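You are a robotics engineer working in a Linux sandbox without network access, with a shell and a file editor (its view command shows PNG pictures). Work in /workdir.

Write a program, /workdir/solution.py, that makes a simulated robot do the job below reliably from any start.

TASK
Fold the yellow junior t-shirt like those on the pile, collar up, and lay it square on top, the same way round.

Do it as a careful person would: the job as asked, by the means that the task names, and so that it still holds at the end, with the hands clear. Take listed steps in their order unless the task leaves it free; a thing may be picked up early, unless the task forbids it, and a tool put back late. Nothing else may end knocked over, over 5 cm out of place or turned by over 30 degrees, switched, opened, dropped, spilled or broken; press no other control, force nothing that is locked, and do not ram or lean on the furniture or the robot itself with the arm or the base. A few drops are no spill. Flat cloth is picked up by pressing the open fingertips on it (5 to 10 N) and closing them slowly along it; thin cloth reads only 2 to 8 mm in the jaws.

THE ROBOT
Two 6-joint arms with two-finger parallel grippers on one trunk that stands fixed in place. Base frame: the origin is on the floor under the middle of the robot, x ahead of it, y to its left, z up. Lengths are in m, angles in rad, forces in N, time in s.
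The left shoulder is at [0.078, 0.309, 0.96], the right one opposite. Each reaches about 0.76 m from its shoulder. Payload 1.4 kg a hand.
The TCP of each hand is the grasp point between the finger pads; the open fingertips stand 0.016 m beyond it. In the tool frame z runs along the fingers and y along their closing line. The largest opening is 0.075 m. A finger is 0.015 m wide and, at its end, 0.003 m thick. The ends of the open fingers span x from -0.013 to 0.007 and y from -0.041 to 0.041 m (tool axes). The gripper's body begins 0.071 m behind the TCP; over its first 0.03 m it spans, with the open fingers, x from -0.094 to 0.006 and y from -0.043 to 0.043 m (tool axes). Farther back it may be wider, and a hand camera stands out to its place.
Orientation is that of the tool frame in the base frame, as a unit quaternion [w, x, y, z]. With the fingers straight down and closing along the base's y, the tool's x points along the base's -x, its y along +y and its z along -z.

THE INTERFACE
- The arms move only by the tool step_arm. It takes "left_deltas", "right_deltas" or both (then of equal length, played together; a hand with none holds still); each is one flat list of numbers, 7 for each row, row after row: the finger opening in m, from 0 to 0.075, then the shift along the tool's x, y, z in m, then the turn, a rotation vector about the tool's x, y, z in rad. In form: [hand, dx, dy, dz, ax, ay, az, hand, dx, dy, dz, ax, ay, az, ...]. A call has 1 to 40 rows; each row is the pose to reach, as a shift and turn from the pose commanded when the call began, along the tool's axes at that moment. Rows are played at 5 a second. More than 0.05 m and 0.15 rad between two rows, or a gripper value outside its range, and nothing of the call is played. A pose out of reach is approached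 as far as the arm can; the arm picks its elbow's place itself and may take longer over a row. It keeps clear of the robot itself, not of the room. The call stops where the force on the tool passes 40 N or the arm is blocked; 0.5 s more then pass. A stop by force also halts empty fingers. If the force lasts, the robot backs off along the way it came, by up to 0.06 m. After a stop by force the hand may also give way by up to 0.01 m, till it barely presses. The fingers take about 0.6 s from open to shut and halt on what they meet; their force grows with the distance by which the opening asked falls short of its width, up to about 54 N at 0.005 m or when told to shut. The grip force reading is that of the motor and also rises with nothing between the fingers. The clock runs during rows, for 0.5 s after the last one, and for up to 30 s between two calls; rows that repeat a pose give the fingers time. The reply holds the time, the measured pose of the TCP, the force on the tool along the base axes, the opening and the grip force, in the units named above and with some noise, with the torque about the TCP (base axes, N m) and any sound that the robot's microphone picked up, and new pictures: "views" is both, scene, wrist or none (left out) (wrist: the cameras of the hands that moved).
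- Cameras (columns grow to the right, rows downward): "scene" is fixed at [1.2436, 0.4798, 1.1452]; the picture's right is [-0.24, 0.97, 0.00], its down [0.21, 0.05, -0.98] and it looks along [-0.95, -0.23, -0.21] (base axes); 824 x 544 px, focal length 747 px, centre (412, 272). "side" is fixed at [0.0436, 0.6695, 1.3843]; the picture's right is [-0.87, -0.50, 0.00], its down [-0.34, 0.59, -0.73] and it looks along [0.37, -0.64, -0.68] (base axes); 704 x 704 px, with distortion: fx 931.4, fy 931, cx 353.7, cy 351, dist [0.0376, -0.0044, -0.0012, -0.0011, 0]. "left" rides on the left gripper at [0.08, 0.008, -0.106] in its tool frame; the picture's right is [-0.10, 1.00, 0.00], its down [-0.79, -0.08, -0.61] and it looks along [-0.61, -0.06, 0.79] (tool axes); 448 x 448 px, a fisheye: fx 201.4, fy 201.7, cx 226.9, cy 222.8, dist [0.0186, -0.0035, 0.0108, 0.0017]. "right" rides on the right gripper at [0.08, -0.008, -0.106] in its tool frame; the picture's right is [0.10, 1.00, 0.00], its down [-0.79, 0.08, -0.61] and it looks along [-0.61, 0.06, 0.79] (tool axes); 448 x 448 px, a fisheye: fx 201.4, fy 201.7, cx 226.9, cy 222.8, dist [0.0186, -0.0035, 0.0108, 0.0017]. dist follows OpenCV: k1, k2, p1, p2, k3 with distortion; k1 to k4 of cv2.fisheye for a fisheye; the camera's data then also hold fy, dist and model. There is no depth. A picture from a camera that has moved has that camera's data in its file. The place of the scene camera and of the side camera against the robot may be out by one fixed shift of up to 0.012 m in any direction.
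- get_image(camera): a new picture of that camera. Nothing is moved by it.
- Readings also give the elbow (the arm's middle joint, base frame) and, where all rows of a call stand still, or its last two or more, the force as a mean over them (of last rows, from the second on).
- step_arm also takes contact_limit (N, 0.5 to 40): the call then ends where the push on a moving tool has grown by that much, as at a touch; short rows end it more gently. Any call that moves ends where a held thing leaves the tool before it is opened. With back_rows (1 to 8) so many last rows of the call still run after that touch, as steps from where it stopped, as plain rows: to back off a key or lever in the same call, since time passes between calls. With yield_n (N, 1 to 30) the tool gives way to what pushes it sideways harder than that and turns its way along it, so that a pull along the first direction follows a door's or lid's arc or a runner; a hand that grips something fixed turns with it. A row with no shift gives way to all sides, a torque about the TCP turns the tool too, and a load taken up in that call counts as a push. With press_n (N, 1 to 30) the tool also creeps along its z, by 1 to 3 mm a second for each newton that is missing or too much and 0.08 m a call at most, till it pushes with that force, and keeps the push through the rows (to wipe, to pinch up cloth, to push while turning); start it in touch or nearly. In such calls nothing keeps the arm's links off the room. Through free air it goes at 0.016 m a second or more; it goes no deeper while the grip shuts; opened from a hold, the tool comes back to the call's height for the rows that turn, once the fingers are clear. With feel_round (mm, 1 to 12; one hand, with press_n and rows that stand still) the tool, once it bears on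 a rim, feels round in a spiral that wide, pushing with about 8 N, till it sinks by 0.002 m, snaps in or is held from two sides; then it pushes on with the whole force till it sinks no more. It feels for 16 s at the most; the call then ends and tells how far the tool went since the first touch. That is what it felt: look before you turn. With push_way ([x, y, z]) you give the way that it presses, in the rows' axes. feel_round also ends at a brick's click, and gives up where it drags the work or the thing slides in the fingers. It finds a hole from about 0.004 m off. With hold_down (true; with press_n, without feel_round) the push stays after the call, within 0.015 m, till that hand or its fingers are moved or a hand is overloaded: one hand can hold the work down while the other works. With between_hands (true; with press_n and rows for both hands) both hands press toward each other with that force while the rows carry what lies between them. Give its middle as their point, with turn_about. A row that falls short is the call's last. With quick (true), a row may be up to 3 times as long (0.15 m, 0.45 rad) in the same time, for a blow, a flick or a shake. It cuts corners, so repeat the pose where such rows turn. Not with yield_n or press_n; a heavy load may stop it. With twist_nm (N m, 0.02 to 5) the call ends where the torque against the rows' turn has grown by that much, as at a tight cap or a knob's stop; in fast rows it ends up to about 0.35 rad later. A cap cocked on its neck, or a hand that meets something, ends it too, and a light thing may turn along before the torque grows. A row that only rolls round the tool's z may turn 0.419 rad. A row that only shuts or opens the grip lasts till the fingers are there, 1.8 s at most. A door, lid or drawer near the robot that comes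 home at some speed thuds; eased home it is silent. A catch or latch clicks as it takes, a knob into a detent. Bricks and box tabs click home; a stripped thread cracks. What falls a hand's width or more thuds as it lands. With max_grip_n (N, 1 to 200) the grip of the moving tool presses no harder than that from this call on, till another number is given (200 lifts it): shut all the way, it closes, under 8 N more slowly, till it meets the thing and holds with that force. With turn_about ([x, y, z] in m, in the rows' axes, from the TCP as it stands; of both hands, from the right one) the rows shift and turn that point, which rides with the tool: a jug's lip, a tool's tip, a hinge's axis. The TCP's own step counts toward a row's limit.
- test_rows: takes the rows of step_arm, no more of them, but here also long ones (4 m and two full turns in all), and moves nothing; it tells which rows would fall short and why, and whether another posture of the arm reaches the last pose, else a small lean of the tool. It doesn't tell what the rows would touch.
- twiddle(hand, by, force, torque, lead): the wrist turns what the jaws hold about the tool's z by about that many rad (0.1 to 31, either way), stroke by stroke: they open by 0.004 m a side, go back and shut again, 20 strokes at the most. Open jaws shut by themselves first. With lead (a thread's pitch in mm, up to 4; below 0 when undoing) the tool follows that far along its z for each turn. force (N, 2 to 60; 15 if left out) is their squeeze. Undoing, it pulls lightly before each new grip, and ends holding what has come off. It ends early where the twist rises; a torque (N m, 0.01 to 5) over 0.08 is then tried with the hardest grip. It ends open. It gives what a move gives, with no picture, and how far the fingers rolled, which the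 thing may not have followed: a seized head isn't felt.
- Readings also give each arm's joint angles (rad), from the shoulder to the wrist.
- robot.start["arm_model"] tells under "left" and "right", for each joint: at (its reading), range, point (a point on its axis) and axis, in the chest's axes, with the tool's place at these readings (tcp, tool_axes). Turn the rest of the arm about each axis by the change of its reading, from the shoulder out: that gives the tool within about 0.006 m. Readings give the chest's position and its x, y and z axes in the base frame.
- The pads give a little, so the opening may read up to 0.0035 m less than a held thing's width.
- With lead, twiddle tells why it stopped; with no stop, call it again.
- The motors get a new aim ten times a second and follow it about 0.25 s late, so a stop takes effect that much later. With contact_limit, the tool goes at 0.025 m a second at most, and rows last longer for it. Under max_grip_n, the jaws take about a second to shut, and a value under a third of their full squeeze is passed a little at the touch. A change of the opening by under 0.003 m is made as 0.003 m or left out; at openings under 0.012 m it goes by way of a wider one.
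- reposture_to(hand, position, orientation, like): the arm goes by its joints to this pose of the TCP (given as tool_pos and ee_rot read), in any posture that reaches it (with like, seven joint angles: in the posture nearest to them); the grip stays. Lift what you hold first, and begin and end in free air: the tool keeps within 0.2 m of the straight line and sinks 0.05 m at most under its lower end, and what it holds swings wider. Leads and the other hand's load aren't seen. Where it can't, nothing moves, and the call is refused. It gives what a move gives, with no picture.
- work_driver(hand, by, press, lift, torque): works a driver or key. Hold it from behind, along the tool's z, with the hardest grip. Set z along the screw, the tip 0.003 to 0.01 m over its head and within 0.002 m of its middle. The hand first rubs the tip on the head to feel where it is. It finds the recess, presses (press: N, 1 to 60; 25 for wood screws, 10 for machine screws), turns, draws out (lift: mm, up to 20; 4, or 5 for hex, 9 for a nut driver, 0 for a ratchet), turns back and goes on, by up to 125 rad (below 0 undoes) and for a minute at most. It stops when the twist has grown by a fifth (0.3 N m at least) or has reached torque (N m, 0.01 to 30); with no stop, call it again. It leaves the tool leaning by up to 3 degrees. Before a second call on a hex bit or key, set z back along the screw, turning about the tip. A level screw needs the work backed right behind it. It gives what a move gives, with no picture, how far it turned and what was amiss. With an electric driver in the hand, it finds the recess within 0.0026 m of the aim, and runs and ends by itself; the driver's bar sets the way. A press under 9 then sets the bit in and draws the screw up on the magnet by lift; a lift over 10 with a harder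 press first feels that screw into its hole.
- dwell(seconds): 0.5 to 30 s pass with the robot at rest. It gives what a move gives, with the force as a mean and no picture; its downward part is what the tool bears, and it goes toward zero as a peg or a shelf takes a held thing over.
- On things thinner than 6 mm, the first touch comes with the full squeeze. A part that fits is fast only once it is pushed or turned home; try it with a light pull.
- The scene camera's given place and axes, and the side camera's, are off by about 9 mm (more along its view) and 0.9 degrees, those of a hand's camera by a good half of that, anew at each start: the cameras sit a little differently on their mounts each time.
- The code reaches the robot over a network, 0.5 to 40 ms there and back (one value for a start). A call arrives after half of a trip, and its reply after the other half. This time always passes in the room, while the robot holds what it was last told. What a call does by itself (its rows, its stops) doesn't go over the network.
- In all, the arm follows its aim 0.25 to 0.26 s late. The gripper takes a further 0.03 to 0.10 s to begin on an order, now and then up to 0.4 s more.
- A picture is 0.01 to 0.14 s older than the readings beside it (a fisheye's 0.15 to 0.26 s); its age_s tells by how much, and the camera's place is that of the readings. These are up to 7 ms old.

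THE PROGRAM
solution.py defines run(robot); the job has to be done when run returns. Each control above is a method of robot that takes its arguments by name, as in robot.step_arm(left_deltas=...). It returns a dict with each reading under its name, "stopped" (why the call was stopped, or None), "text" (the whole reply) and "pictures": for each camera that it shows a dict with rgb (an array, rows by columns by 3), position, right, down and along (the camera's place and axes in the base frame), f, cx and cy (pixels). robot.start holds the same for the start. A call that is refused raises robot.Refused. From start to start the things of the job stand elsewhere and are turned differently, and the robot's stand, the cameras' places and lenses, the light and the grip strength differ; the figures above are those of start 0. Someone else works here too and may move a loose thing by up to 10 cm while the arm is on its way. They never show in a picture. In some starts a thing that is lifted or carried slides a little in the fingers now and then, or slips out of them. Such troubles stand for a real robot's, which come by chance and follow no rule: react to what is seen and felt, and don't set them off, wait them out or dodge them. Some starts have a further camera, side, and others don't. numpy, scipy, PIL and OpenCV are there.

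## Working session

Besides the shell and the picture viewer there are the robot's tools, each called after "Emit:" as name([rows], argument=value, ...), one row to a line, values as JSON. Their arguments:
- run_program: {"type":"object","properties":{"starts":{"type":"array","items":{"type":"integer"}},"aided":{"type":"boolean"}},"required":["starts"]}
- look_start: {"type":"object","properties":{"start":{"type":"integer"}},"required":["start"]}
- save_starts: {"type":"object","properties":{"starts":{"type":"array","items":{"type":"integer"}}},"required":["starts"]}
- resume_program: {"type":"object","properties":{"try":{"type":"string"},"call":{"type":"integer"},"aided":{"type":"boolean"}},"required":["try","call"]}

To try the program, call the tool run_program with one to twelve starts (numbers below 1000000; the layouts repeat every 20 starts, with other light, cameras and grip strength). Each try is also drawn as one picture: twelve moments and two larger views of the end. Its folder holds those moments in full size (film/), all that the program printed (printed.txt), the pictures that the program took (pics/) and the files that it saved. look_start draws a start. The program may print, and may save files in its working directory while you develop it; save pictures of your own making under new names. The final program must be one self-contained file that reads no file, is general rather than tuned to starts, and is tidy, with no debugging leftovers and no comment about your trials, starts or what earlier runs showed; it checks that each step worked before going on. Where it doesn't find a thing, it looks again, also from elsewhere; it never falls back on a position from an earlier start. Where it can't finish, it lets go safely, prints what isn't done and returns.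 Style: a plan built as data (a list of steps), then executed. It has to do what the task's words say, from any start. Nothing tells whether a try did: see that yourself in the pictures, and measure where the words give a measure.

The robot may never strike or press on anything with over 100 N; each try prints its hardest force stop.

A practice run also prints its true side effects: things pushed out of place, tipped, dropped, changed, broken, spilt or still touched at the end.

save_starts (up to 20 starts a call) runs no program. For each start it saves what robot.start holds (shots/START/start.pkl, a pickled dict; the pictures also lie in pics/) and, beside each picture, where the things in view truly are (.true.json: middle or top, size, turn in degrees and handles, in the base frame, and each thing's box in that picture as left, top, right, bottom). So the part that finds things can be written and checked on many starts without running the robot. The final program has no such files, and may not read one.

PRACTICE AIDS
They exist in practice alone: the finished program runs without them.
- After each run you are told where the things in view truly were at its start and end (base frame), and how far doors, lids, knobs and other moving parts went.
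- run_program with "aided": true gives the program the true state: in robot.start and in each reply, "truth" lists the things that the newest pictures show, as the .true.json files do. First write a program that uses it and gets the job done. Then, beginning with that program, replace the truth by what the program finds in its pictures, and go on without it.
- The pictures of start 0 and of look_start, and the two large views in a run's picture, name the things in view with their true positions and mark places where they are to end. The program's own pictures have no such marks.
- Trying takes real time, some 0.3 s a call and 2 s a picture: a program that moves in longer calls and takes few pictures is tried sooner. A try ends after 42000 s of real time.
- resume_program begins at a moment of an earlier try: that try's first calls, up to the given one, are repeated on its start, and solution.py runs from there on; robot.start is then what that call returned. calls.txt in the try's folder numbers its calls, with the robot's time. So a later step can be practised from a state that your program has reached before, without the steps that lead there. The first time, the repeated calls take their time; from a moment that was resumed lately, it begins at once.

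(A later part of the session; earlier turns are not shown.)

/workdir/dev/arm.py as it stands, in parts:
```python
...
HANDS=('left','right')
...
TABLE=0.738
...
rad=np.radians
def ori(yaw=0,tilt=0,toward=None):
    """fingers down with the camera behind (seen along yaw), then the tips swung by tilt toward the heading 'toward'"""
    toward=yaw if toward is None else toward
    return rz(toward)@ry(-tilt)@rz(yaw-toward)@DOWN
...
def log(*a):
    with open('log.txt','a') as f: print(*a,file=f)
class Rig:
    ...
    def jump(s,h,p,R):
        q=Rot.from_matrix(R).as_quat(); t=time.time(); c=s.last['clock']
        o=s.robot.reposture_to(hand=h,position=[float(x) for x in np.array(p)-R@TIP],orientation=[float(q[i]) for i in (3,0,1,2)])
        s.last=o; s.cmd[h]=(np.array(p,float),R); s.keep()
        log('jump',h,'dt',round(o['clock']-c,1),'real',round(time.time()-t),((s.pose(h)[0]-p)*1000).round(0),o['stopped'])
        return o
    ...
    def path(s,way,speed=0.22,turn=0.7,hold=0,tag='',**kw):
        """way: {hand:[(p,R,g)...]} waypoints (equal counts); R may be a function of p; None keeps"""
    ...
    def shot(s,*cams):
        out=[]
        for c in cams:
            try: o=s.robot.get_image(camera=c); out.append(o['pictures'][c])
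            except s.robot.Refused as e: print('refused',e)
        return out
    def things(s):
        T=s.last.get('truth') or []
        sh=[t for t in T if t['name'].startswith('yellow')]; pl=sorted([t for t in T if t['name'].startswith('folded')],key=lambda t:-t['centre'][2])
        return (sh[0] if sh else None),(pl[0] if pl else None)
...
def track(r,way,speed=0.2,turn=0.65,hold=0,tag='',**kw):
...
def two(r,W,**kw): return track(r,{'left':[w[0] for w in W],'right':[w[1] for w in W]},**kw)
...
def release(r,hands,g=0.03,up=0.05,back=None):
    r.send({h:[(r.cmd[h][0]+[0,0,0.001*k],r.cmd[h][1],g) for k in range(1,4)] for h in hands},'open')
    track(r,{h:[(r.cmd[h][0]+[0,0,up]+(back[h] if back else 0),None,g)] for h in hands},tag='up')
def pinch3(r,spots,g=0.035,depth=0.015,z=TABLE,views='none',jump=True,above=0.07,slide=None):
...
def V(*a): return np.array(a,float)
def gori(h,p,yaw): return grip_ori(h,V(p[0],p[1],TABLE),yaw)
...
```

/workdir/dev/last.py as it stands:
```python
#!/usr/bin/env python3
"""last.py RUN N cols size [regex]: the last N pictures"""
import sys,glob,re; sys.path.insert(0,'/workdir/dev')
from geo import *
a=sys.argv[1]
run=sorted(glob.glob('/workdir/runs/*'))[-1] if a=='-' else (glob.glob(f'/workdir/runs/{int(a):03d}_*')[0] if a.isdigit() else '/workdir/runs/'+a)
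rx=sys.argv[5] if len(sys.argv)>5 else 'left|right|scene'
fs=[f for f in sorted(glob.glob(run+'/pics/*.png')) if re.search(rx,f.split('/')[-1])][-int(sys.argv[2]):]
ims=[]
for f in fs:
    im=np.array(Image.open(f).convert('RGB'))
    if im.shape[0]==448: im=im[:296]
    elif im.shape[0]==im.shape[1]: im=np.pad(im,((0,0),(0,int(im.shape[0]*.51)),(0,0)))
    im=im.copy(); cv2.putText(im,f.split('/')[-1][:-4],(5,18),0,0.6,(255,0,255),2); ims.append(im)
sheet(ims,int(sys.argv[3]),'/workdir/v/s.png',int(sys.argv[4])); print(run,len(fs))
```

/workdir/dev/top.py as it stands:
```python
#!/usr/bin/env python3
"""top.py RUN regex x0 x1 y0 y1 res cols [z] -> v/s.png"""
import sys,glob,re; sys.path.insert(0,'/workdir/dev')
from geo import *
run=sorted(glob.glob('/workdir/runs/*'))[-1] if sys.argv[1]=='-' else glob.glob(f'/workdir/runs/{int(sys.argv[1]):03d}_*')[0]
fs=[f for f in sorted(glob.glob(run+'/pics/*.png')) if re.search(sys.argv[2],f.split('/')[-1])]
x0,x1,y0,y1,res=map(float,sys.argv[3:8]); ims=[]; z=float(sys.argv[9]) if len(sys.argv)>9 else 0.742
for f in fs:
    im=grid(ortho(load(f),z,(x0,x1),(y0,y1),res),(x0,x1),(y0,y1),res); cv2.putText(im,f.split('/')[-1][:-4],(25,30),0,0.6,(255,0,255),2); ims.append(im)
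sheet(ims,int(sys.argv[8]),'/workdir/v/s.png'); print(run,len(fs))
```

View /workdir/v/s.png

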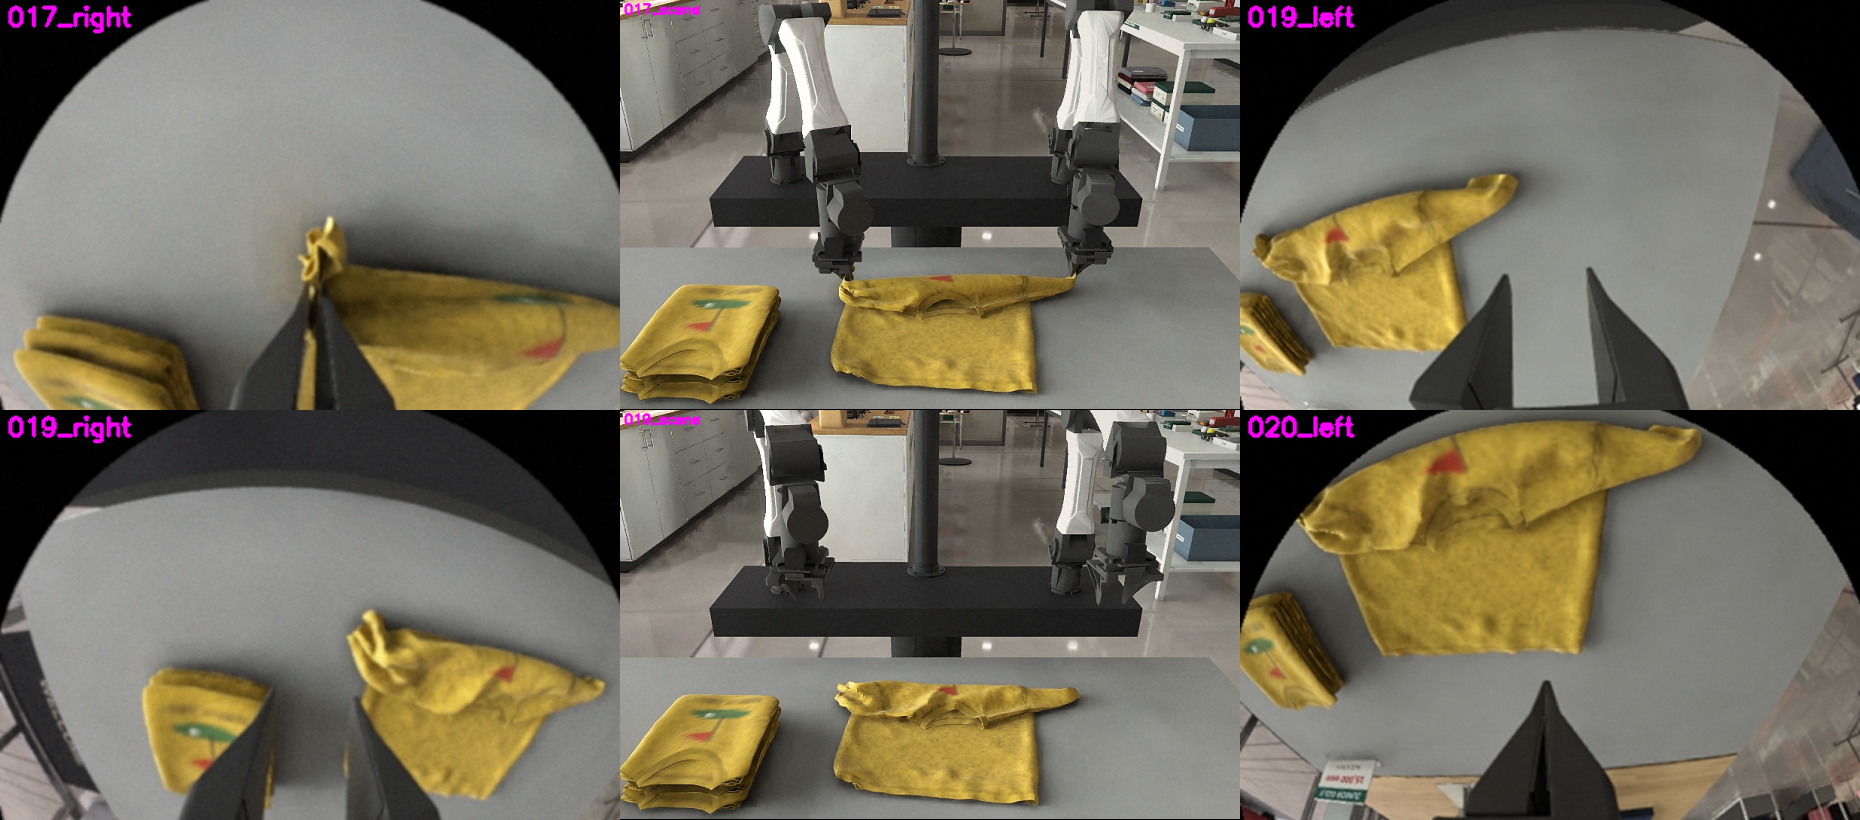

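```bash
cd /workdir; tail -1 runs/014_start16/log.txt | cut -c1-450; cat runs/016_start16/solution.py; cat > solution.py <<'E'
import sys; sys.path.insert(0,'/workdir/dev')
from arm import *
def run(robot):
    r=Rig(robot)
    sh,_=r.things(); h=sorted(sh['own_corners'][:2],key=lambda p:-p[1]); A,B=V(*h[0]),V(*h[1])
    u=(A-B)*[1,1,0]; u/=np.linalg.norm(u); ax=V(u[1],-u[0],0); a=np.arctan2(ax[1],ax[0])
    L=A-0.012*u+0.005*ax; Rr=B+0.012*u+0.005*ax
    o=pinch3(r,{'left':(L,gori('left',L,a)),'right':(Rr,gori('right',Rr,a))},g=0.035,views='wrist',slide={'left':-0.012*u,'right':0.012*u})
    if o<0.001: return
    w=np.linalg.norm((L-Rr)[:2])/2-0.004; log('w',w)
    def both(x,z,y0=0.03,w=w,g=0): return (V(x,y0+w,z),ori(0),g),(V(x,y0-w,z),ori(0),g)
    two(r,[both(.36,.85,w=w-.006),both(.42,1.05),both(.45,1.24)],views='scene',hold=3)
    r.shot('side')
    two(r,[both(.30,1.23),both(.30,1.19),both(.38,1.09),both(.64,.81),both(.70,.78)],views='scene')
    release(r,HANDS)
    two(r,[both(.46,.95,w=.16,g=0.03)],views='both')
    log(r.things()[0])
E
```

```text
{'name': 'yellow junior t-shirt', 'centre': [0.581, 0.037, 0.748], 'corners': [[0.667, 0.272, 0.744], [0.382, 0.186, 0.742], [0.387, -0.116, 0.752], [0.672, -0.16, 0.751]], 'top_z': 0.78, 'own_corners': [[0.382, 0.186, 0.742], [0.39, -0.116, 0.742], [0.649, -0.164, 0.75], [0.657, 0.272, 0.743]], 'lies_open': 0.72, 'neck': [0.595, 0.045, 0.742]}
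import sys; sys.path.insert(0,'/workdir/dev')
from arm import *
def run(robot):
    r=Rig(robot)
    def both(x,z,y0=0.08,w=0.125,g=0,yl=0,yr=0):
        return (V(x,y0+w,z),ori(yl),g),(V(x,y0-w,z),ori(yr),g)
    L,Rr=(0.39,0.168),(0.396,-0.10)
    o=pinch3(r,{'left':(L,gori('left',L,0)),'right':(Rr,gori('right',Rr,0))},g=0.03,slide={'left':(0,-.01,0),'right':(0,.01,0)},views='wrist')
    if o<0.001: return
    two(r,[both(.41,.8,y0=.035),both(.55,1.1),both(.62,1.2)],views='scene',hold=3)
    two(r,[both(.64,1.15),both(.33,.8),both(.26,.752)],views='scene')
    release(r,HANDS)
    two(r,[both(.46,.95,w=.14,g=0.03)],views='both')
    sh,_=r.things(); log(sh)
```

Emit:
resume_program(try="014_start16", call=17, aided=true)

```text
start 16: the program ran to its end; ended at 85 s after 12 calls; force stops 0; side effects: none; picture: runs/031_start16/film.png
truly, at the start (base frame, m): yellow junior t-shirt middle [0.409, -0.032, 0.77], its own corners (two of the hem, then the upper outer ends) [[0.375, -0.045, 0.742], [0.421, -0.053, 0.742], [0.47, -0.1, 0.741], [0.378, 0.058, 0.741]], the middle of its top edge [0.466, 0.0, 0.741], 21% lying open; folded yellow t-shirt middle [0.485, -0.338, 0.792], turned -94.0 degrees; folded yellow t-shirt middle [0.484, -0.34, 0.771], turned -92.0 degrees; folded yellow t-shirt middle [0.49, -0.347, 0.75], turned -95.0 degrees
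truly, at the end (base frame, m): yellow junior t-shirt middle [0.532, 0.03, 0.747], its own corners (two of the hem, then the upper outer ends) [[0.688, 0.156, 0.77], [0.69, -0.102, 0.76], [0.416, -0.152, 0.762], [0.4, 0.156, 0.754]], the middle of its top edge [0.345, 0.04, 0.742], 78% lying open; folded yellow t-shirt middle [0.485, -0.338, 0.792], turned -94.0 degrees; folded yellow t-shirt middle [0.484, -0.34, 0.771], turned -92.0 degrees; folded yellow t-shirt middle [0.49, -0.347, 0.75], turned -95.0 degrees
```

```bash
cd /workdir; cat runs/031_start16/log.txt | cut -c1-400 | tail -42; rm -f v/s.png; python3 dev/last.py - 8 3 620 'left|right|scene|side'
```

```text
restored 0.00041250039738741236 /workdir/runs/014_start16/state.pkl
   grip_ori left [0.387 0.174 0.738] cost 0.00 margin 0.75
   grip_ori right [ 0.395 -0.104  0.738] cost 0.00 margin 0.66
jump left dt 1.2 real 1 [ 3.  2. -1.] None
jump right dt 1.2 real 1 [-0. -3. -5.] None
[1] hover t=63.2 real=1 rows=3 stop=None
     left [0.391 0.175 0.768] err [4. 1. 5.] rot 0.7 F [0.3, -0.5, 0.6] open 0.035 0.0
     right [ 0.399 -0.104  0.77 ] err [5. 0. 7.] rot 0.8 F [1.1, -0.4, 0.0] open 0.0348 0.0
      T own [[0.382, 0.186, 0.742], [0.39, -0.116, 0.742], [0.649, -0.164, 0.75], [0.657, 0.272, 0.743]] neck [0.595, 0.045, 0.742] open 0.72 top 0.78
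[2] press t=64.6 real=8 rows=4 stop=None
     left [0.391 0.174 0.742] err [ 8.  1. 24.] rot 0.7 F [0.5, 1.6, 12.9] open 0.0348 0.0
     right [ 0.397 -0.104  0.741] err [ 7.  0. 25.] rot 0.8 F [0.3, -1.4, 10.3] open 0.0344 0.0
      T own [[0.382, 0.186, 0.742], [0.39, -0.119, 0.741], [0.649, -0.164, 0.75], [0.657, 0.272, 0.743]] neck [0.595, 0.045, 0.742] open 0.72 top 0.78
[3] close t=66.3 real=18 rows=6 stop=None
     left [0.391 0.163 0.742] err [ 7.  1. 18.] rot 1.3 F [0.3, 2.5, 10.5] open 0.003 50.3
     right [ 0.396 -0.094  0.742] err [ 6. -2. 20.] rot 1.1 F [-1.1, -2.6, 8.3] open 0.0024 49.9
      T own [[0.382, 0.161, 0.741], [0.392, -0.102, 0.742], [0.649, -0.164, 0.75], [0.657, 0.272, 0.743]] neck [0.595, 0.044, 0.742] open 0.71 top 0.78
w 0.1350529708413575
[4]  t=70.5 real=30 rows=18 stop=None
     left [0.45  0.163 1.229] err [ -0.  -2. -11.] rot 2.0 F [-0.03, -0.57, -1.89] open 0.0028 49.6
     right [ 0.45  -0.107  1.233] err [ 0. -2. -7.] rot 1.3 F [1.16, 0.95, 0.79] open 0.0022 50.2
      T own [[0.439, 0.157, 1.232], [0.446, -0.108, 1.216], [0.431, -0.146, 0.924], [0.424, 0.172, 0.926]] neck [0.444, 0.057, 0.844] open 0.17 top 1.261
   LOW MARGIN left 0.007189856588369459 [0.3        0.16505297 1.23      ]
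[5]  t=79.2 real=69 rows=40 stop=None
     left [0.505 0.16  0.964] err [ 1. -5.  8.] rot 1.0 F [4.3, -2.2, 1.8] open 0.0028 50.1
     right [ 0.497 -0.102  0.959] err [-7.  3.  2.] rot 0.8 F [-0.7, 0.0, 0.5] open 0.0022 50.2
      T own [[0.494, 0.156, 0.963], [0.488, -0.105, 0.953], [0.386, -0.155, 0.759], [0.361, 0.161, 0.76]] neck [0.334, 0.038, 0.742] open 0.43 top 0.978
[6]  t=81.1 real=14 rows=7 stop=None
     left [0.7   0.158 0.789] err [-0. -7.  9.] rot 0.9 F [-6.3, 1.6, 2.2] open 0.0028 50.1
     right [ 0.699 -0.102  0.785] err [-1.  3.  5.] rot 0.5 F [6.9, 2.0, -0.2] open 0.0022 50.2
      T own [[0.688, 0.154, 0.79], [0.691, -0.103, 0.77], [0.415, -0.151, 0.762], [0.399, 0.156, 0.754]] neck [0.343, 0.04, 0.742] open 0.74 top 0.814
[7] open t=82.2 real=6 rows=3 stop=None
     left [0.701 0.159 0.787] err [ 1. -6.  4.] rot 0.8 F [-6.9, 1.2, 1.1] open 0.0298 0.0
     right [ 0.699 -0.102  0.785] err [-1.  3.  2.] rot 0.3 F [-2.8, 0.0, 0.4] open 0.0302 0.1
      T own [[0.688, 0.156, 0.77], [0.69, -0.102, 0.76], [0.416, -0.152, 0.762], [0.4, 0.156, 0.754]] neck [0.345, 0.04, 0.742] open 0.78 top 0.78
[8] up t=83.4 real=4 rows=2 stop=None
     left [0.7   0.161 0.822] err [  0.  -4. -11.] rot 0.6 F [4.1, -1.2, -1.6] open 0.0298 0.1
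     right [ 0.697 -0.103  0.815] err [ -3.   3. -18.] rot 1.4 F [12.3, 2.5, -0.9] open 0.0302 0.0
[9]  t=85.3 real=2 rows=7 stop=None
     left [0.464 0.19  0.947] err [ 4.  0. -3.] rot 0.5 F [-3.0, 1.6, -1.9] open 0.0298 0.1
     right [ 0.465 -0.128  0.944] err [ 5.  2. -6.] rot 0.7 F [8.4, 3.7, 3.6] open 0.0302 0.1
{'name': 'yellow junior t-shirt', 'centre': [0.532, 0.03, 0.747], 'corners': [[0.401, 0.212, 0.753], [0.412, -0.166, 0.742], [0.717, -0.118, 0.755], [0.721, 0.167, 0.756]], 'top_z': 0.78, 'own_corners': [[0.688, 0.156, 0.77], [0.69, -0.102, 0.76], [0.416, -0.152, 0.762], [0.4, 0.156, 0.754]], 'lies_open': 0.78, 'neck': [0.345, 0.04, 0.742]}
/workdir/runs/031_start16 8
```

View /workdir/v/s.png

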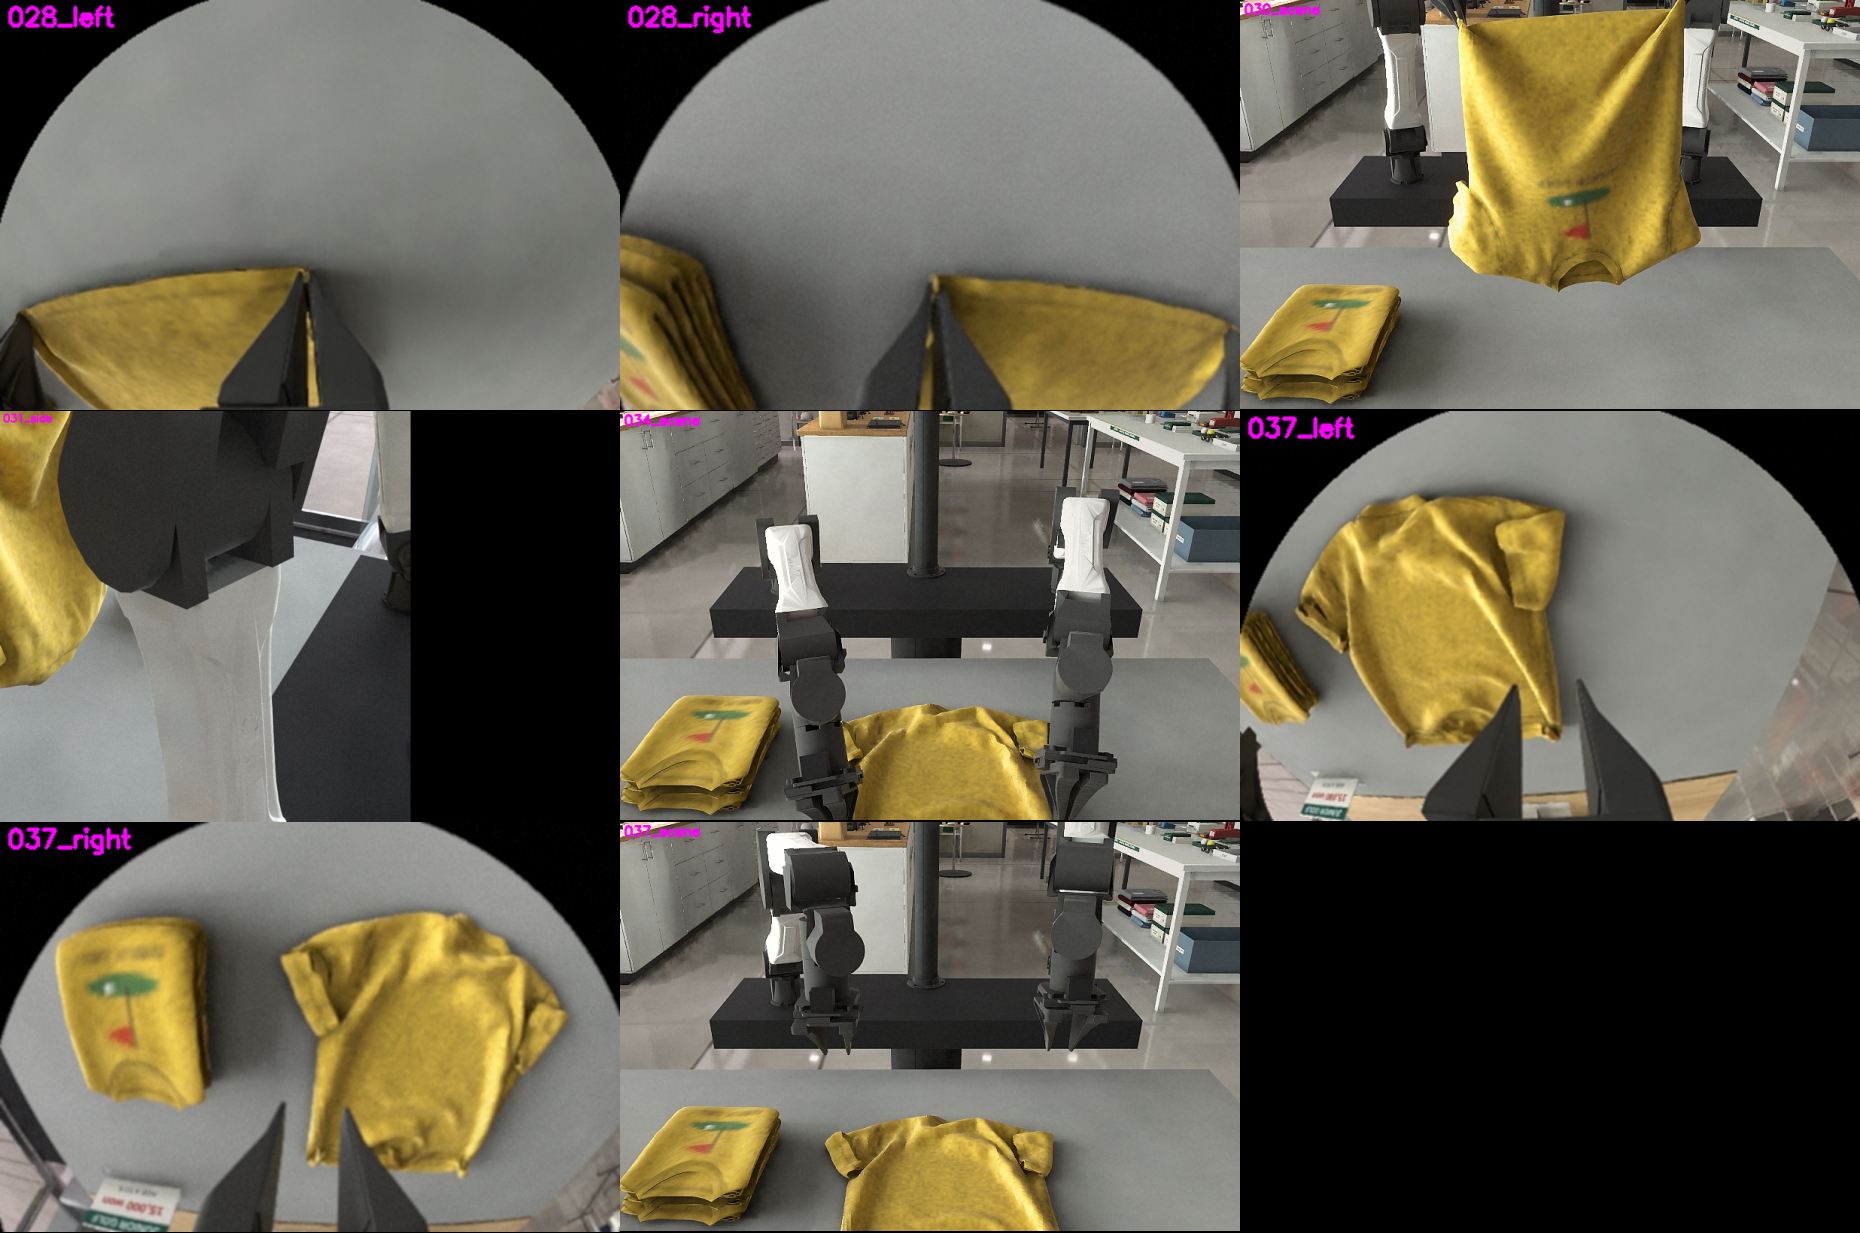

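```bash
cd /workdir; tail -1 runs/031_start16/calls.txt; rm -f v/s.png; python3 dev/top.py 31 '037_(left|right)' 0.2 0.8 -0.3 0.35 0.001 2
```

```text
29 85.3 s step_arm
/workdir/runs/031_start16 2
```

View /workdir/v/s.png

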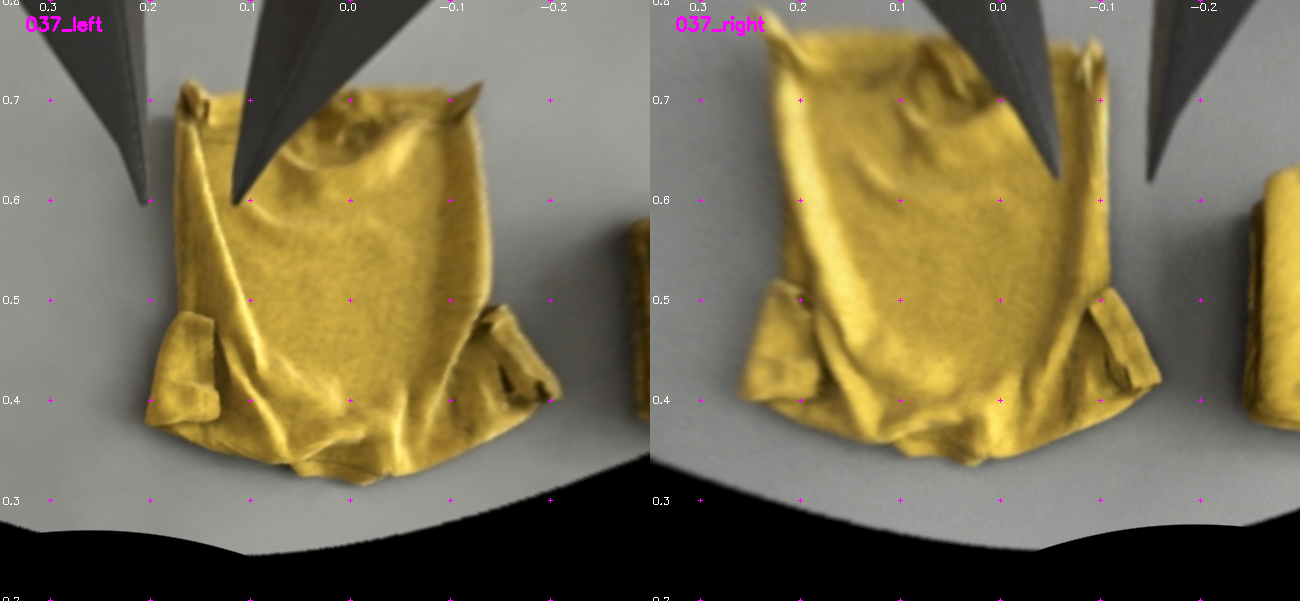

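```bash
cd /workdir; cat > solution.py <<'E'
import sys; sys.path.insert(0,'/workdir/dev')
from arm import *
def run(robot):
    r=Rig(robot)
    L,Rr=V(0.378,0.16,0),V(0.372,-0.088,0)
    t=rad(8)
    o=pinch3(r,{'left':(L,ori(rad(-90),t)),'right':(Rr,ori(rad(90),t))},g=0.035,views='wrist',depth=0.012)
    if o<0.001: return
    w=np.linalg.norm((L-Rr)[:2])/2+0.004; log('w',w)
    def both(x,z,y0=0.03,w=w,g=0): return (V(x,y0+w,z),ori(rad(-90),rad(15)),g),(V(x,y0-w,z),ori(rad(90),rad(15)),g)
    two(r,[both(.39,.85),both(.48,1.05),both(.55,1.2)],views='scene',hold=3)
    two(r,[both(.55,1.2,w=w+0.012)],views='scene',hold=3)
    r.shot('side')
    w+=0.008
    two(r,[both(.68,1.17,w=w),both(.66,1.11,w=w),both(.33,.79,w=w),both(.28,.755,w=w)],views='scene')
    release(r,HANDS)
    two(r,[((V(.44,.17,.95),ori(0),0.04),(V(.44,-.12,.95),ori(0),0.04))],views='both')
    log(r.things()[0])
E
```

```text
(no output)
```

Emit:
resume_program(try="031_start16", call=29, aided=true)

```text
start 16: the program ran to its end; ended at 108 s after 12 calls; force stops 0; side effects: none; picture: runs/032_start16/film.png
truly, at the start (base frame, m): yellow junior t-shirt middle [0.409, -0.032, 0.77], its own corners (two of the hem, then the upper outer ends) [[0.375, -0.045, 0.742], [0.421, -0.053, 0.742], [0.47, -0.1, 0.741], [0.378, 0.058, 0.741]], the middle of its top edge [0.466, 0.0, 0.741], 21% lying open; folded yellow t-shirt middle [0.485, -0.338, 0.792], turned -94.0 degrees; folded yellow t-shirt middle [0.484, -0.34, 0.771], turned -92.0 degrees; folded yellow t-shirt middle [0.49, -0.347, 0.75], turned -95.0 degrees
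truly, at the end (base frame, m): yellow junior t-shirt middle [0.436, 0.029, 0.744], its own corners (two of the hem, then the upper outer ends) [[0.659, 0.195, 0.744], [0.659, -0.11, 0.747], [0.345, -0.195, 0.754], [0.351, 0.242, 0.759]], the middle of its top edge [0.241, 0.031, 0.742], 96% lying open; folded yellow t-shirt middle [0.485, -0.338, 0.792], turned -94.0 degrees; folded yellow t-shirt middle [0.484, -0.34, 0.771], turned -92.0 degrees; folded yellow t-shirt middle [0.49, -0.347, 0.75], turned -95.0 degrees
```

```bash
cd /workdir; cat runs/032_start16/log.txt | cut -c1-400 | tail -42; rm -f v/s.png; python3 dev/last.py - 9 3 620 'left|right|scene|side'
```

```text
restored 0.00037320508075686267 /workdir/runs/031_start16/state.pkl
jump left dt 1.4 real 1 [ 2.  2. -2.] None
jump right dt 1.3 real 1 [ 1. -1. -3.] None
[1] hover t=89.2 real=0 rows=3 stop=None
     left [0.381 0.161 0.767] err [3. 1. 4.] rot 0.8 F [0.2, 1.6, 1.7] open 0.0348 0.1
     right [ 0.374 -0.086  0.771] err [2. 2. 8.] rot 1.0 F [0.4, -0.7, 1.6] open 0.0352 0.0
      T own [[0.688, 0.156, 0.77], [0.69, -0.102, 0.76], [0.416, -0.152, 0.762], [0.4, 0.156, 0.754]] neck [0.345, 0.04, 0.742] open 0.78 top 0.78
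[2] press t=90.5 real=5 rows=4 stop=None
     left [0.38  0.161 0.739] err [ 5.  1. 17.] rot 0.9 F [-0.6, -0.3, 12.9] open 0.0348 0.5
     right [ 0.373 -0.087  0.743] err [ 3.  2. 24.] rot 1.1 F [-2.0, -0.8, 12.6] open 0.0348 0.1
      T own [[0.688, 0.156, 0.77], [0.69, -0.102, 0.76], [0.416, -0.151, 0.762], [0.398, 0.156, 0.743]] neck [0.344, 0.04, 0.742] open 0.78 top 0.78
[3] close t=92.2 real=13 rows=6 stop=None
     left [0.391 0.158 0.739] err [15. -1. 11.] rot 3.3 F [-1.0, 1.2, 5.9] open 0.0022 47.5
     right [ 0.383 -0.087  0.743] err [13.  3. 19.] rot 3.0 F [-1.4, -0.2, 8.8] open 0.0022 49.9
      T own [[0.688, 0.157, 0.77], [0.689, -0.103, 0.759], [0.413, -0.152, 0.762], [0.396, 0.154, 0.742]] neck [0.346, 0.042, 0.751] open 0.77 top 0.78
w 0.12803628501370073
[4]  t=96.3 real=22 rows=17 stop=None
     left [0.549 0.156 1.185] err [ -1.  -2. -15.] rot 2.9 F [0.36, -0.99, -0.8] open 0.0022 46.8
     right [ 0.547 -0.097  1.189] err [ -3.   1. -11.] rot 2.1 F [-0.49, 0.13, -1.89] open 0.002 49.9
      T own [[0.581, 0.195, 0.832], [0.57, -0.075, 0.801], [0.577, -0.144, 1.098], [0.585, 0.184, 1.104]] neck [0.493, 0.035, 1.173] open 0.17 top 1.214
[5]  t=97.9 real=9 rows=5 stop=None
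     left [0.55  0.167 1.19 ] err [ -0.  -3. -10.] rot 2.0 F [4.06, -1.61, 3.7] open 0.0022 47.0
     right [ 0.55  -0.107  1.189] err [ -0.   3. -11.] rot 1.9 F [2.91, 1.52, 1.91] open 0.002 50.4
      T own [[0.595, 0.198, 0.838], [0.58, -0.066, 0.805], [0.579, -0.155, 1.098], [0.59, 0.2, 1.113]] neck [0.505, 0.035, 1.19] open 0.17 top 1.219
[6]  t=102.5 real=24 rows=20 stop=None
     left [0.282 0.165 0.756] err [ 2. -1.  1.] rot 0.6 F [2.9, -0.1, -0.4] open 0.0022 47.1
     right [ 0.283 -0.105  0.755] err [3. 1. 0.] rot 0.3 F [1.1, 0.7, -0.2] open 0.002 50.4
      T own [[0.659, 0.195, 0.744], [0.659, -0.11, 0.747], [0.345, -0.195, 0.755], [0.353, 0.241, 0.759]] neck [0.251, 0.032, 0.759] open 0.94 top 0.779
[7] open t=103.6 real=5 rows=3 stop=None
     left [0.279 0.167 0.756] err [-1.  0. -2.] rot 0.6 F [1.7, 0.2, -1.0] open 0.0304 0.2
     right [ 0.281 -0.106  0.755] err [ 1.  0. -3.] rot 0.5 F [1.4, 0.4, -1.7] open 0.03 0.0
      T own [[0.659, 0.195, 0.744], [0.659, -0.11, 0.747], [0.345, -0.195, 0.754], [0.351, 0.242, 0.759]] neck [0.241, 0.031, 0.742] open 0.96 top 0.768
[8] up t=104.6 real=2 rows=2 stop=None
     left [0.276 0.168 0.805] err [-4.  2. -3.] rot 0.8 F [-0.4, 1.4, -3.0] open 0.0304 0.0
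     right [ 0.276 -0.107  0.803] err [-4. -1. -5.] rot 0.7 F [0.0, -0.7, -2.0] open 0.03 0.1
[9]  t=107.7 real=3 rows=13 stop=None
     left [0.441 0.168 0.953] err [ 1. -2.  3.] rot 0.9 F [0.3, -1.1, 0.9] open 0.0402 0.0
     right [ 0.438 -0.119  0.951] err [-2.  1.  1.] rot 1.0 F [-6.6, -1.7, -2.2] open 0.04 0.1
{'name': 'yellow junior t-shirt', 'centre': [0.436, 0.029, 0.744], 'corners': [[0.659, 0.195, 0.744], [0.318, 0.233, 0.749], [0.307, -0.17, 0.749], [0.665, -0.12, 0.748]], 'top_z': 0.768, 'own_corners': [[0.659, 0.195, 0.744], [0.659, -0.11, 0.747], [0.345, -0.195, 0.754], [0.351, 0.242, 0.759]], 'lies_open': 0.96, 'neck': [0.241, 0.031, 0.742]}
/workdir/runs/032_start16 9
```

View /workdir/v/s.png

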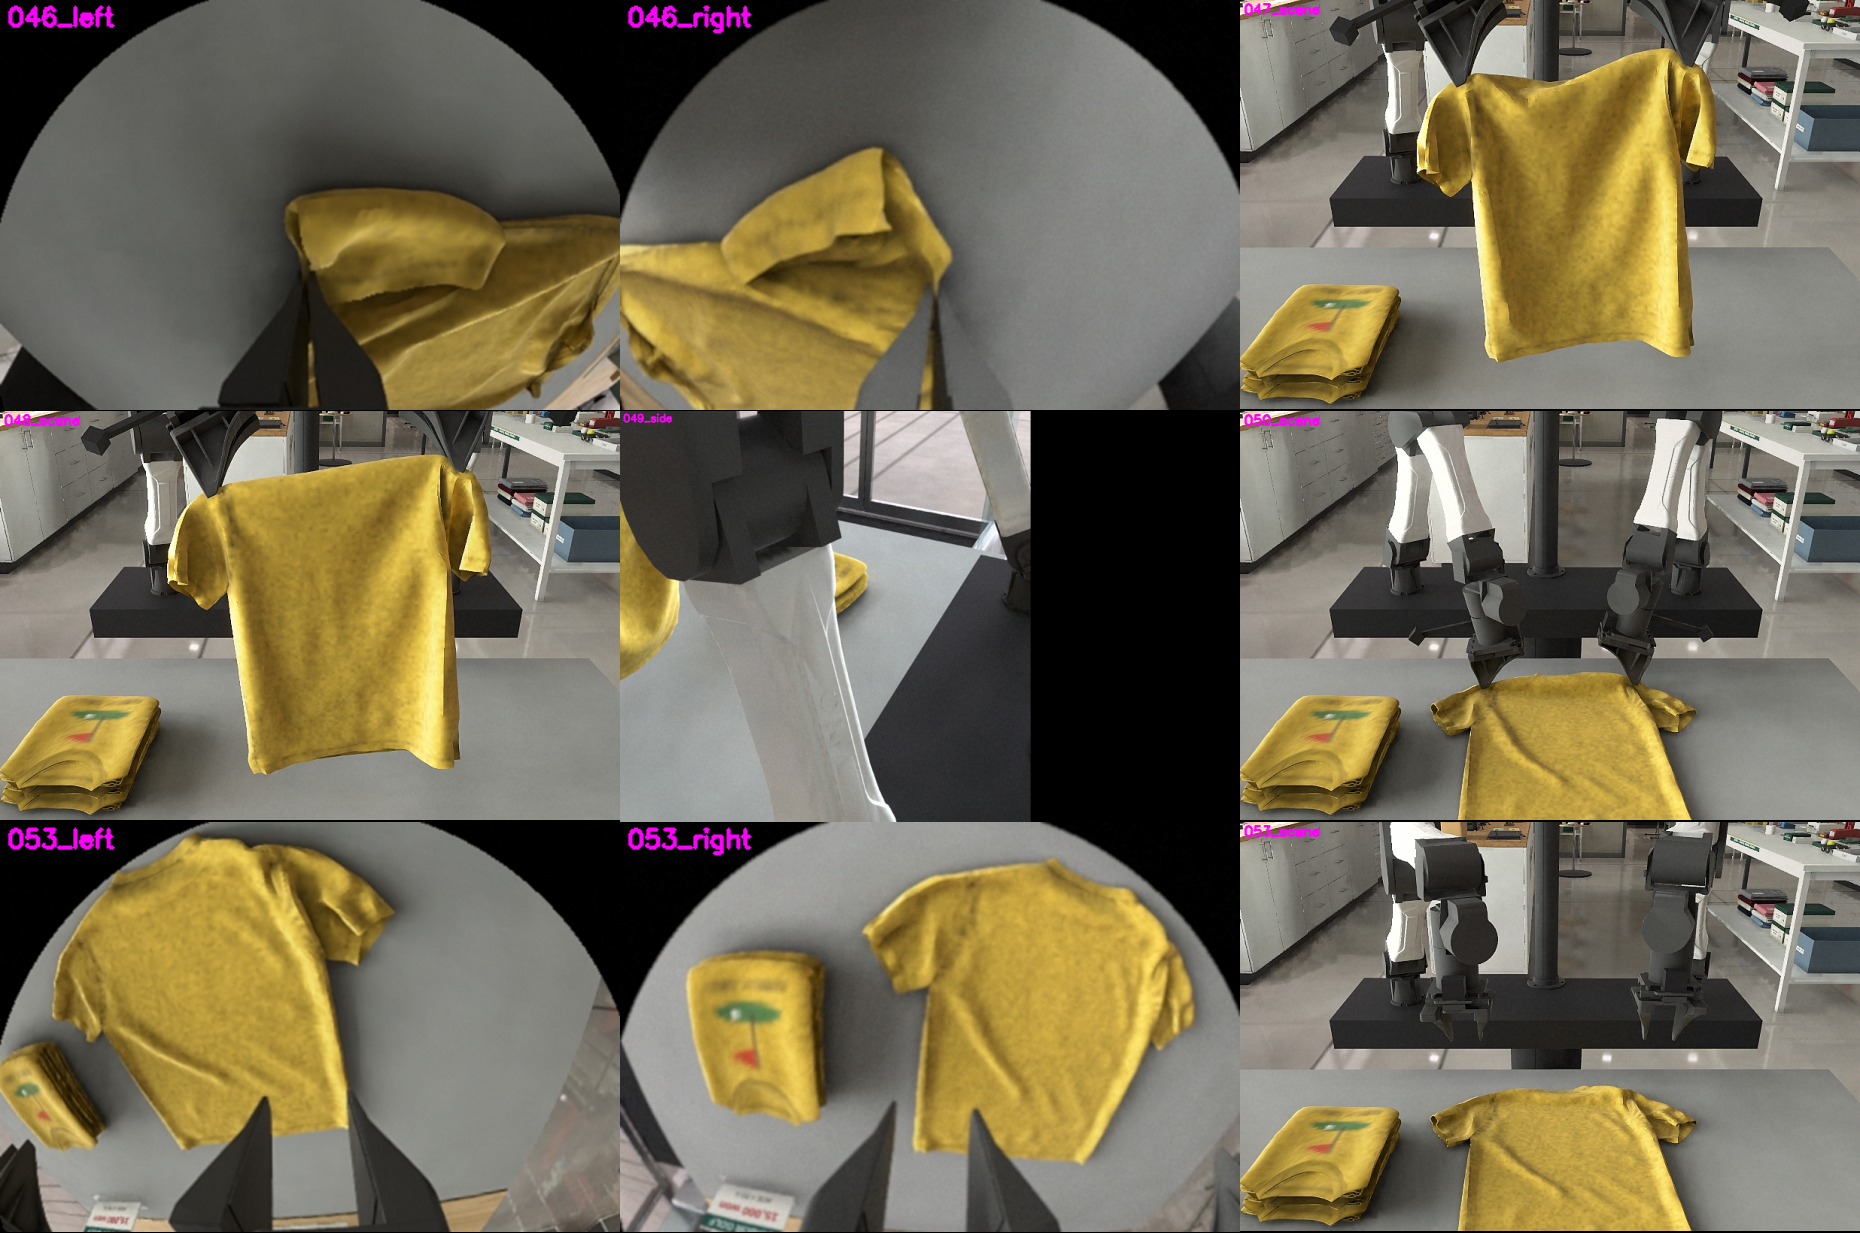

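```bash
cd /workdir; tail -1 runs/032_start16/calls.txt; rm -f v/s.png; python3 dev/top.py 32 '053_(left|right)' 0.2 0.8 -0.3 0.35 0.001 2
```

```text
41 107.7 s step_arm
/workdir/runs/032_start16 2
```

View /workdir/v/s.png

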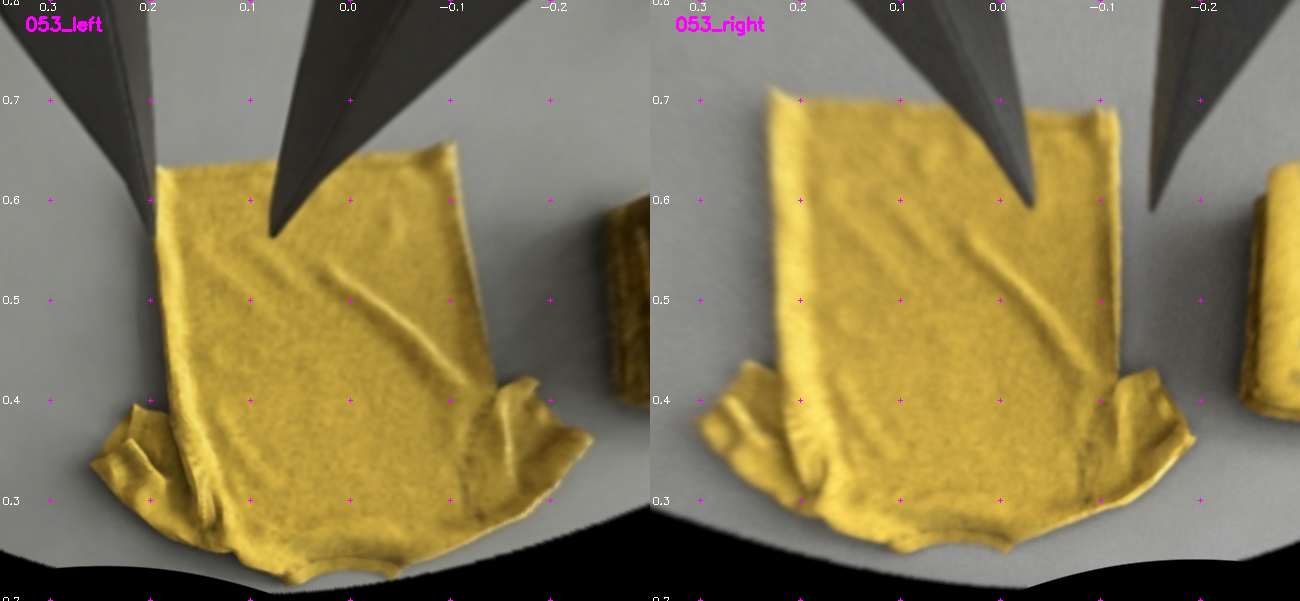

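```bash
cd /workdir; cat > solution.py <<'E'
import sys; sys.path.insert(0,'/workdir/dev')
from arm import *
def fold(r,h,P,yf,yaw=0,g=0.035,end=0.018,dx=0):
    R=gori(h,P,yaw)
    o=pinch3(r,{h:(P,R)},g=g,depth=0.012)
    if o<0.001: raise RuntimeError('miss')
    d=P[1]-yf; W=[]
    for a in rad(np.array([20,50,90,130,160,180])):
        W.append((V(P[0]+dx*a/np.pi,yf+d*np.cos(a)*(1 if a<1.6 else .9),TABLE+0.01+(end-.01)*a/np.pi+0.8*abs(d)*np.sin(a)),R,0))
    track(r,{h:W},speed=0.12,views='both')
    release(r,[h])
def run(robot):
    r=Rig(robot)
    def look(): two(r,[((V(.44,.17,.95),ori(0),0.04),(V(.44,-.12,.95),ori(0),0.04))],views='both')
    r.jump('right',V(.36,-.25,.95),ori(0))
    fold(r,'left',V(.365,.24,0),0.128)
    fold(r,'left',V(.648,.18,0),0.125,yaw=rad(-10))
    look()
    log(r.things()[0])
E
```

```text
(no output)
```

Emit:
resume_program(try="032_start16", call=41, aided=true)

```text
start 16: the program crashed; ended at 125 s after 12 calls; force stops 0; side effects: junior tee is still touched; picture: runs/033_start16/film.png
truly, at the start (base frame, m): yellow junior t-shirt middle [0.409, -0.032, 0.77], its own corners (two of the hem, then the upper outer ends) [[0.375, -0.045, 0.742], [0.421, -0.053, 0.742], [0.47, -0.1, 0.741], [0.378, 0.058, 0.741]], the middle of its top edge [0.466, 0.0, 0.741], 21% lying open; folded yellow t-shirt middle [0.485, -0.338, 0.792], turned -94.0 degrees; folded yellow t-shirt middle [0.484, -0.34, 0.771], turned -92.0 degrees; folded yellow t-shirt middle [0.49, -0.347, 0.75], turned -95.0 degrees
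truly, at the end (base frame, m): yellow junior t-shirt middle [0.446, 0.017, 0.745], its own corners (two of the hem, then the upper outer ends) [[0.669, 0.163, 0.755], [0.667, -0.106, 0.746], [0.35, -0.192, 0.753], [0.367, 0.028, 0.766]], the middle of its top edge [0.243, 0.036, 0.742], 82% lying open; folded yellow t-shirt middle [0.485, -0.338, 0.792], turned -94.0 degrees; folded yellow t-shirt middle [0.484, -0.34, 0.771], turned -92.0 degrees; folded yellow t-shirt middle [0.49, -0.347, 0.75], turned -95.0 degrees
Traceback (most recent call last):
  File "solution.py", line 17, in run
    fold(r,'left',V(.648,.18,0),0.125,yaw=rad(-10))
    ~~~~^^^^^^^^^^^^^^^^^^^^^^^^^^^^^^^^^^^^^^^^^^^
  File "solution.py", line 6, in fold
    if o<0.001: raise RuntimeError('miss')
                ^^^^^^^^^^^^^^^^^^^^^^^^^^
RuntimeError: miss
```

```bash
cd /workdir; cat runs/033_start16/log.txt | cut -c1-200 | grep -v 'T own' | tail -42; rm -f v/s.png; python3 dev/last.py - 9 3 620 'left|right|scene'
```

```text
restored 0.00046855577202826787 /workdir/runs/032_start16/state.pkl
jump right dt 1.2 real 1 [-0.  1. -2.] None
   grip_ori left [0.365 0.24  0.738] cost 0.00 margin 0.78
jump left dt 1.3 real 1 [ 0. -4. -3.] None
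[1] hover t=111.3 real=1 rows=3 stop=None
     left [0.367 0.237 0.769] err [ 2. -3.  6.] rot 0.5 F [0.1, -1.7, 0.5] open 0.0352 0.0
[2] press t=112.7 real=6 rows=4 stop=None
     left [0.368 0.239 0.743] err [ 5. -4. 23.] rot 0.8 F [-1.7, -0.7, 13.6] open 0.0352 0.0
[3] close t=114.4 real=12 rows=6 stop=None
     left [0.368 0.232 0.743] err [  6. -11.  16.] rot 2.8 F [-0.1, -2.1, 10.2] open 0.0016 50.0
[4]  t=117.7 real=18 rows=14 stop=None
     left [0.362 0.027 0.759] err [-3.  0.  3.] rot 0.7 F [-1.1, 1.9, 0.7] open 0.0016 49.9
[5] open t=118.9 real=5 rows=3 stop=None
     left [0.363 0.027 0.76 ] err [-2. -0.  1.] rot 0.7 F [-2.5, 2.5, -0.3] open 0.0296 0.0
[6] up t=119.8 real=4 rows=2 stop=None
     left [0.36  0.03  0.801] err [-5.  3. -8.] rot 1.3 F [1.8, -1.5, -1.2] open 0.0296 0.0
   grip_ori left [0.648 0.18  0.738] cost 0.49 margin 0.12
jump left dt 1.2 real 1 [-7.  6. -4.] None
[7] hover t=122.2 real=0 rows=3 stop=None
     left [0.651 0.18  0.774] err [ 3.  0. 11.] rot 1.0 F [0.2, 0.5, 1.0] open 0.0348 0.0
[8] press t=123.7 real=5 rows=5 stop=None
     left [0.658 0.178 0.742] err [13. -2. 27.] rot 2.8 F [-1.8, 0.6, 4.3] open 0.0348 0.0
[9] close t=125.4 real=9 rows=6 stop=None
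     left [0.66  0.175 0.741] err [15. -5. 20.] rot 3.5 F [-6.8, 1.6, 3.4] open 0.0 31.8
/workdir/runs/033_start16 5
```

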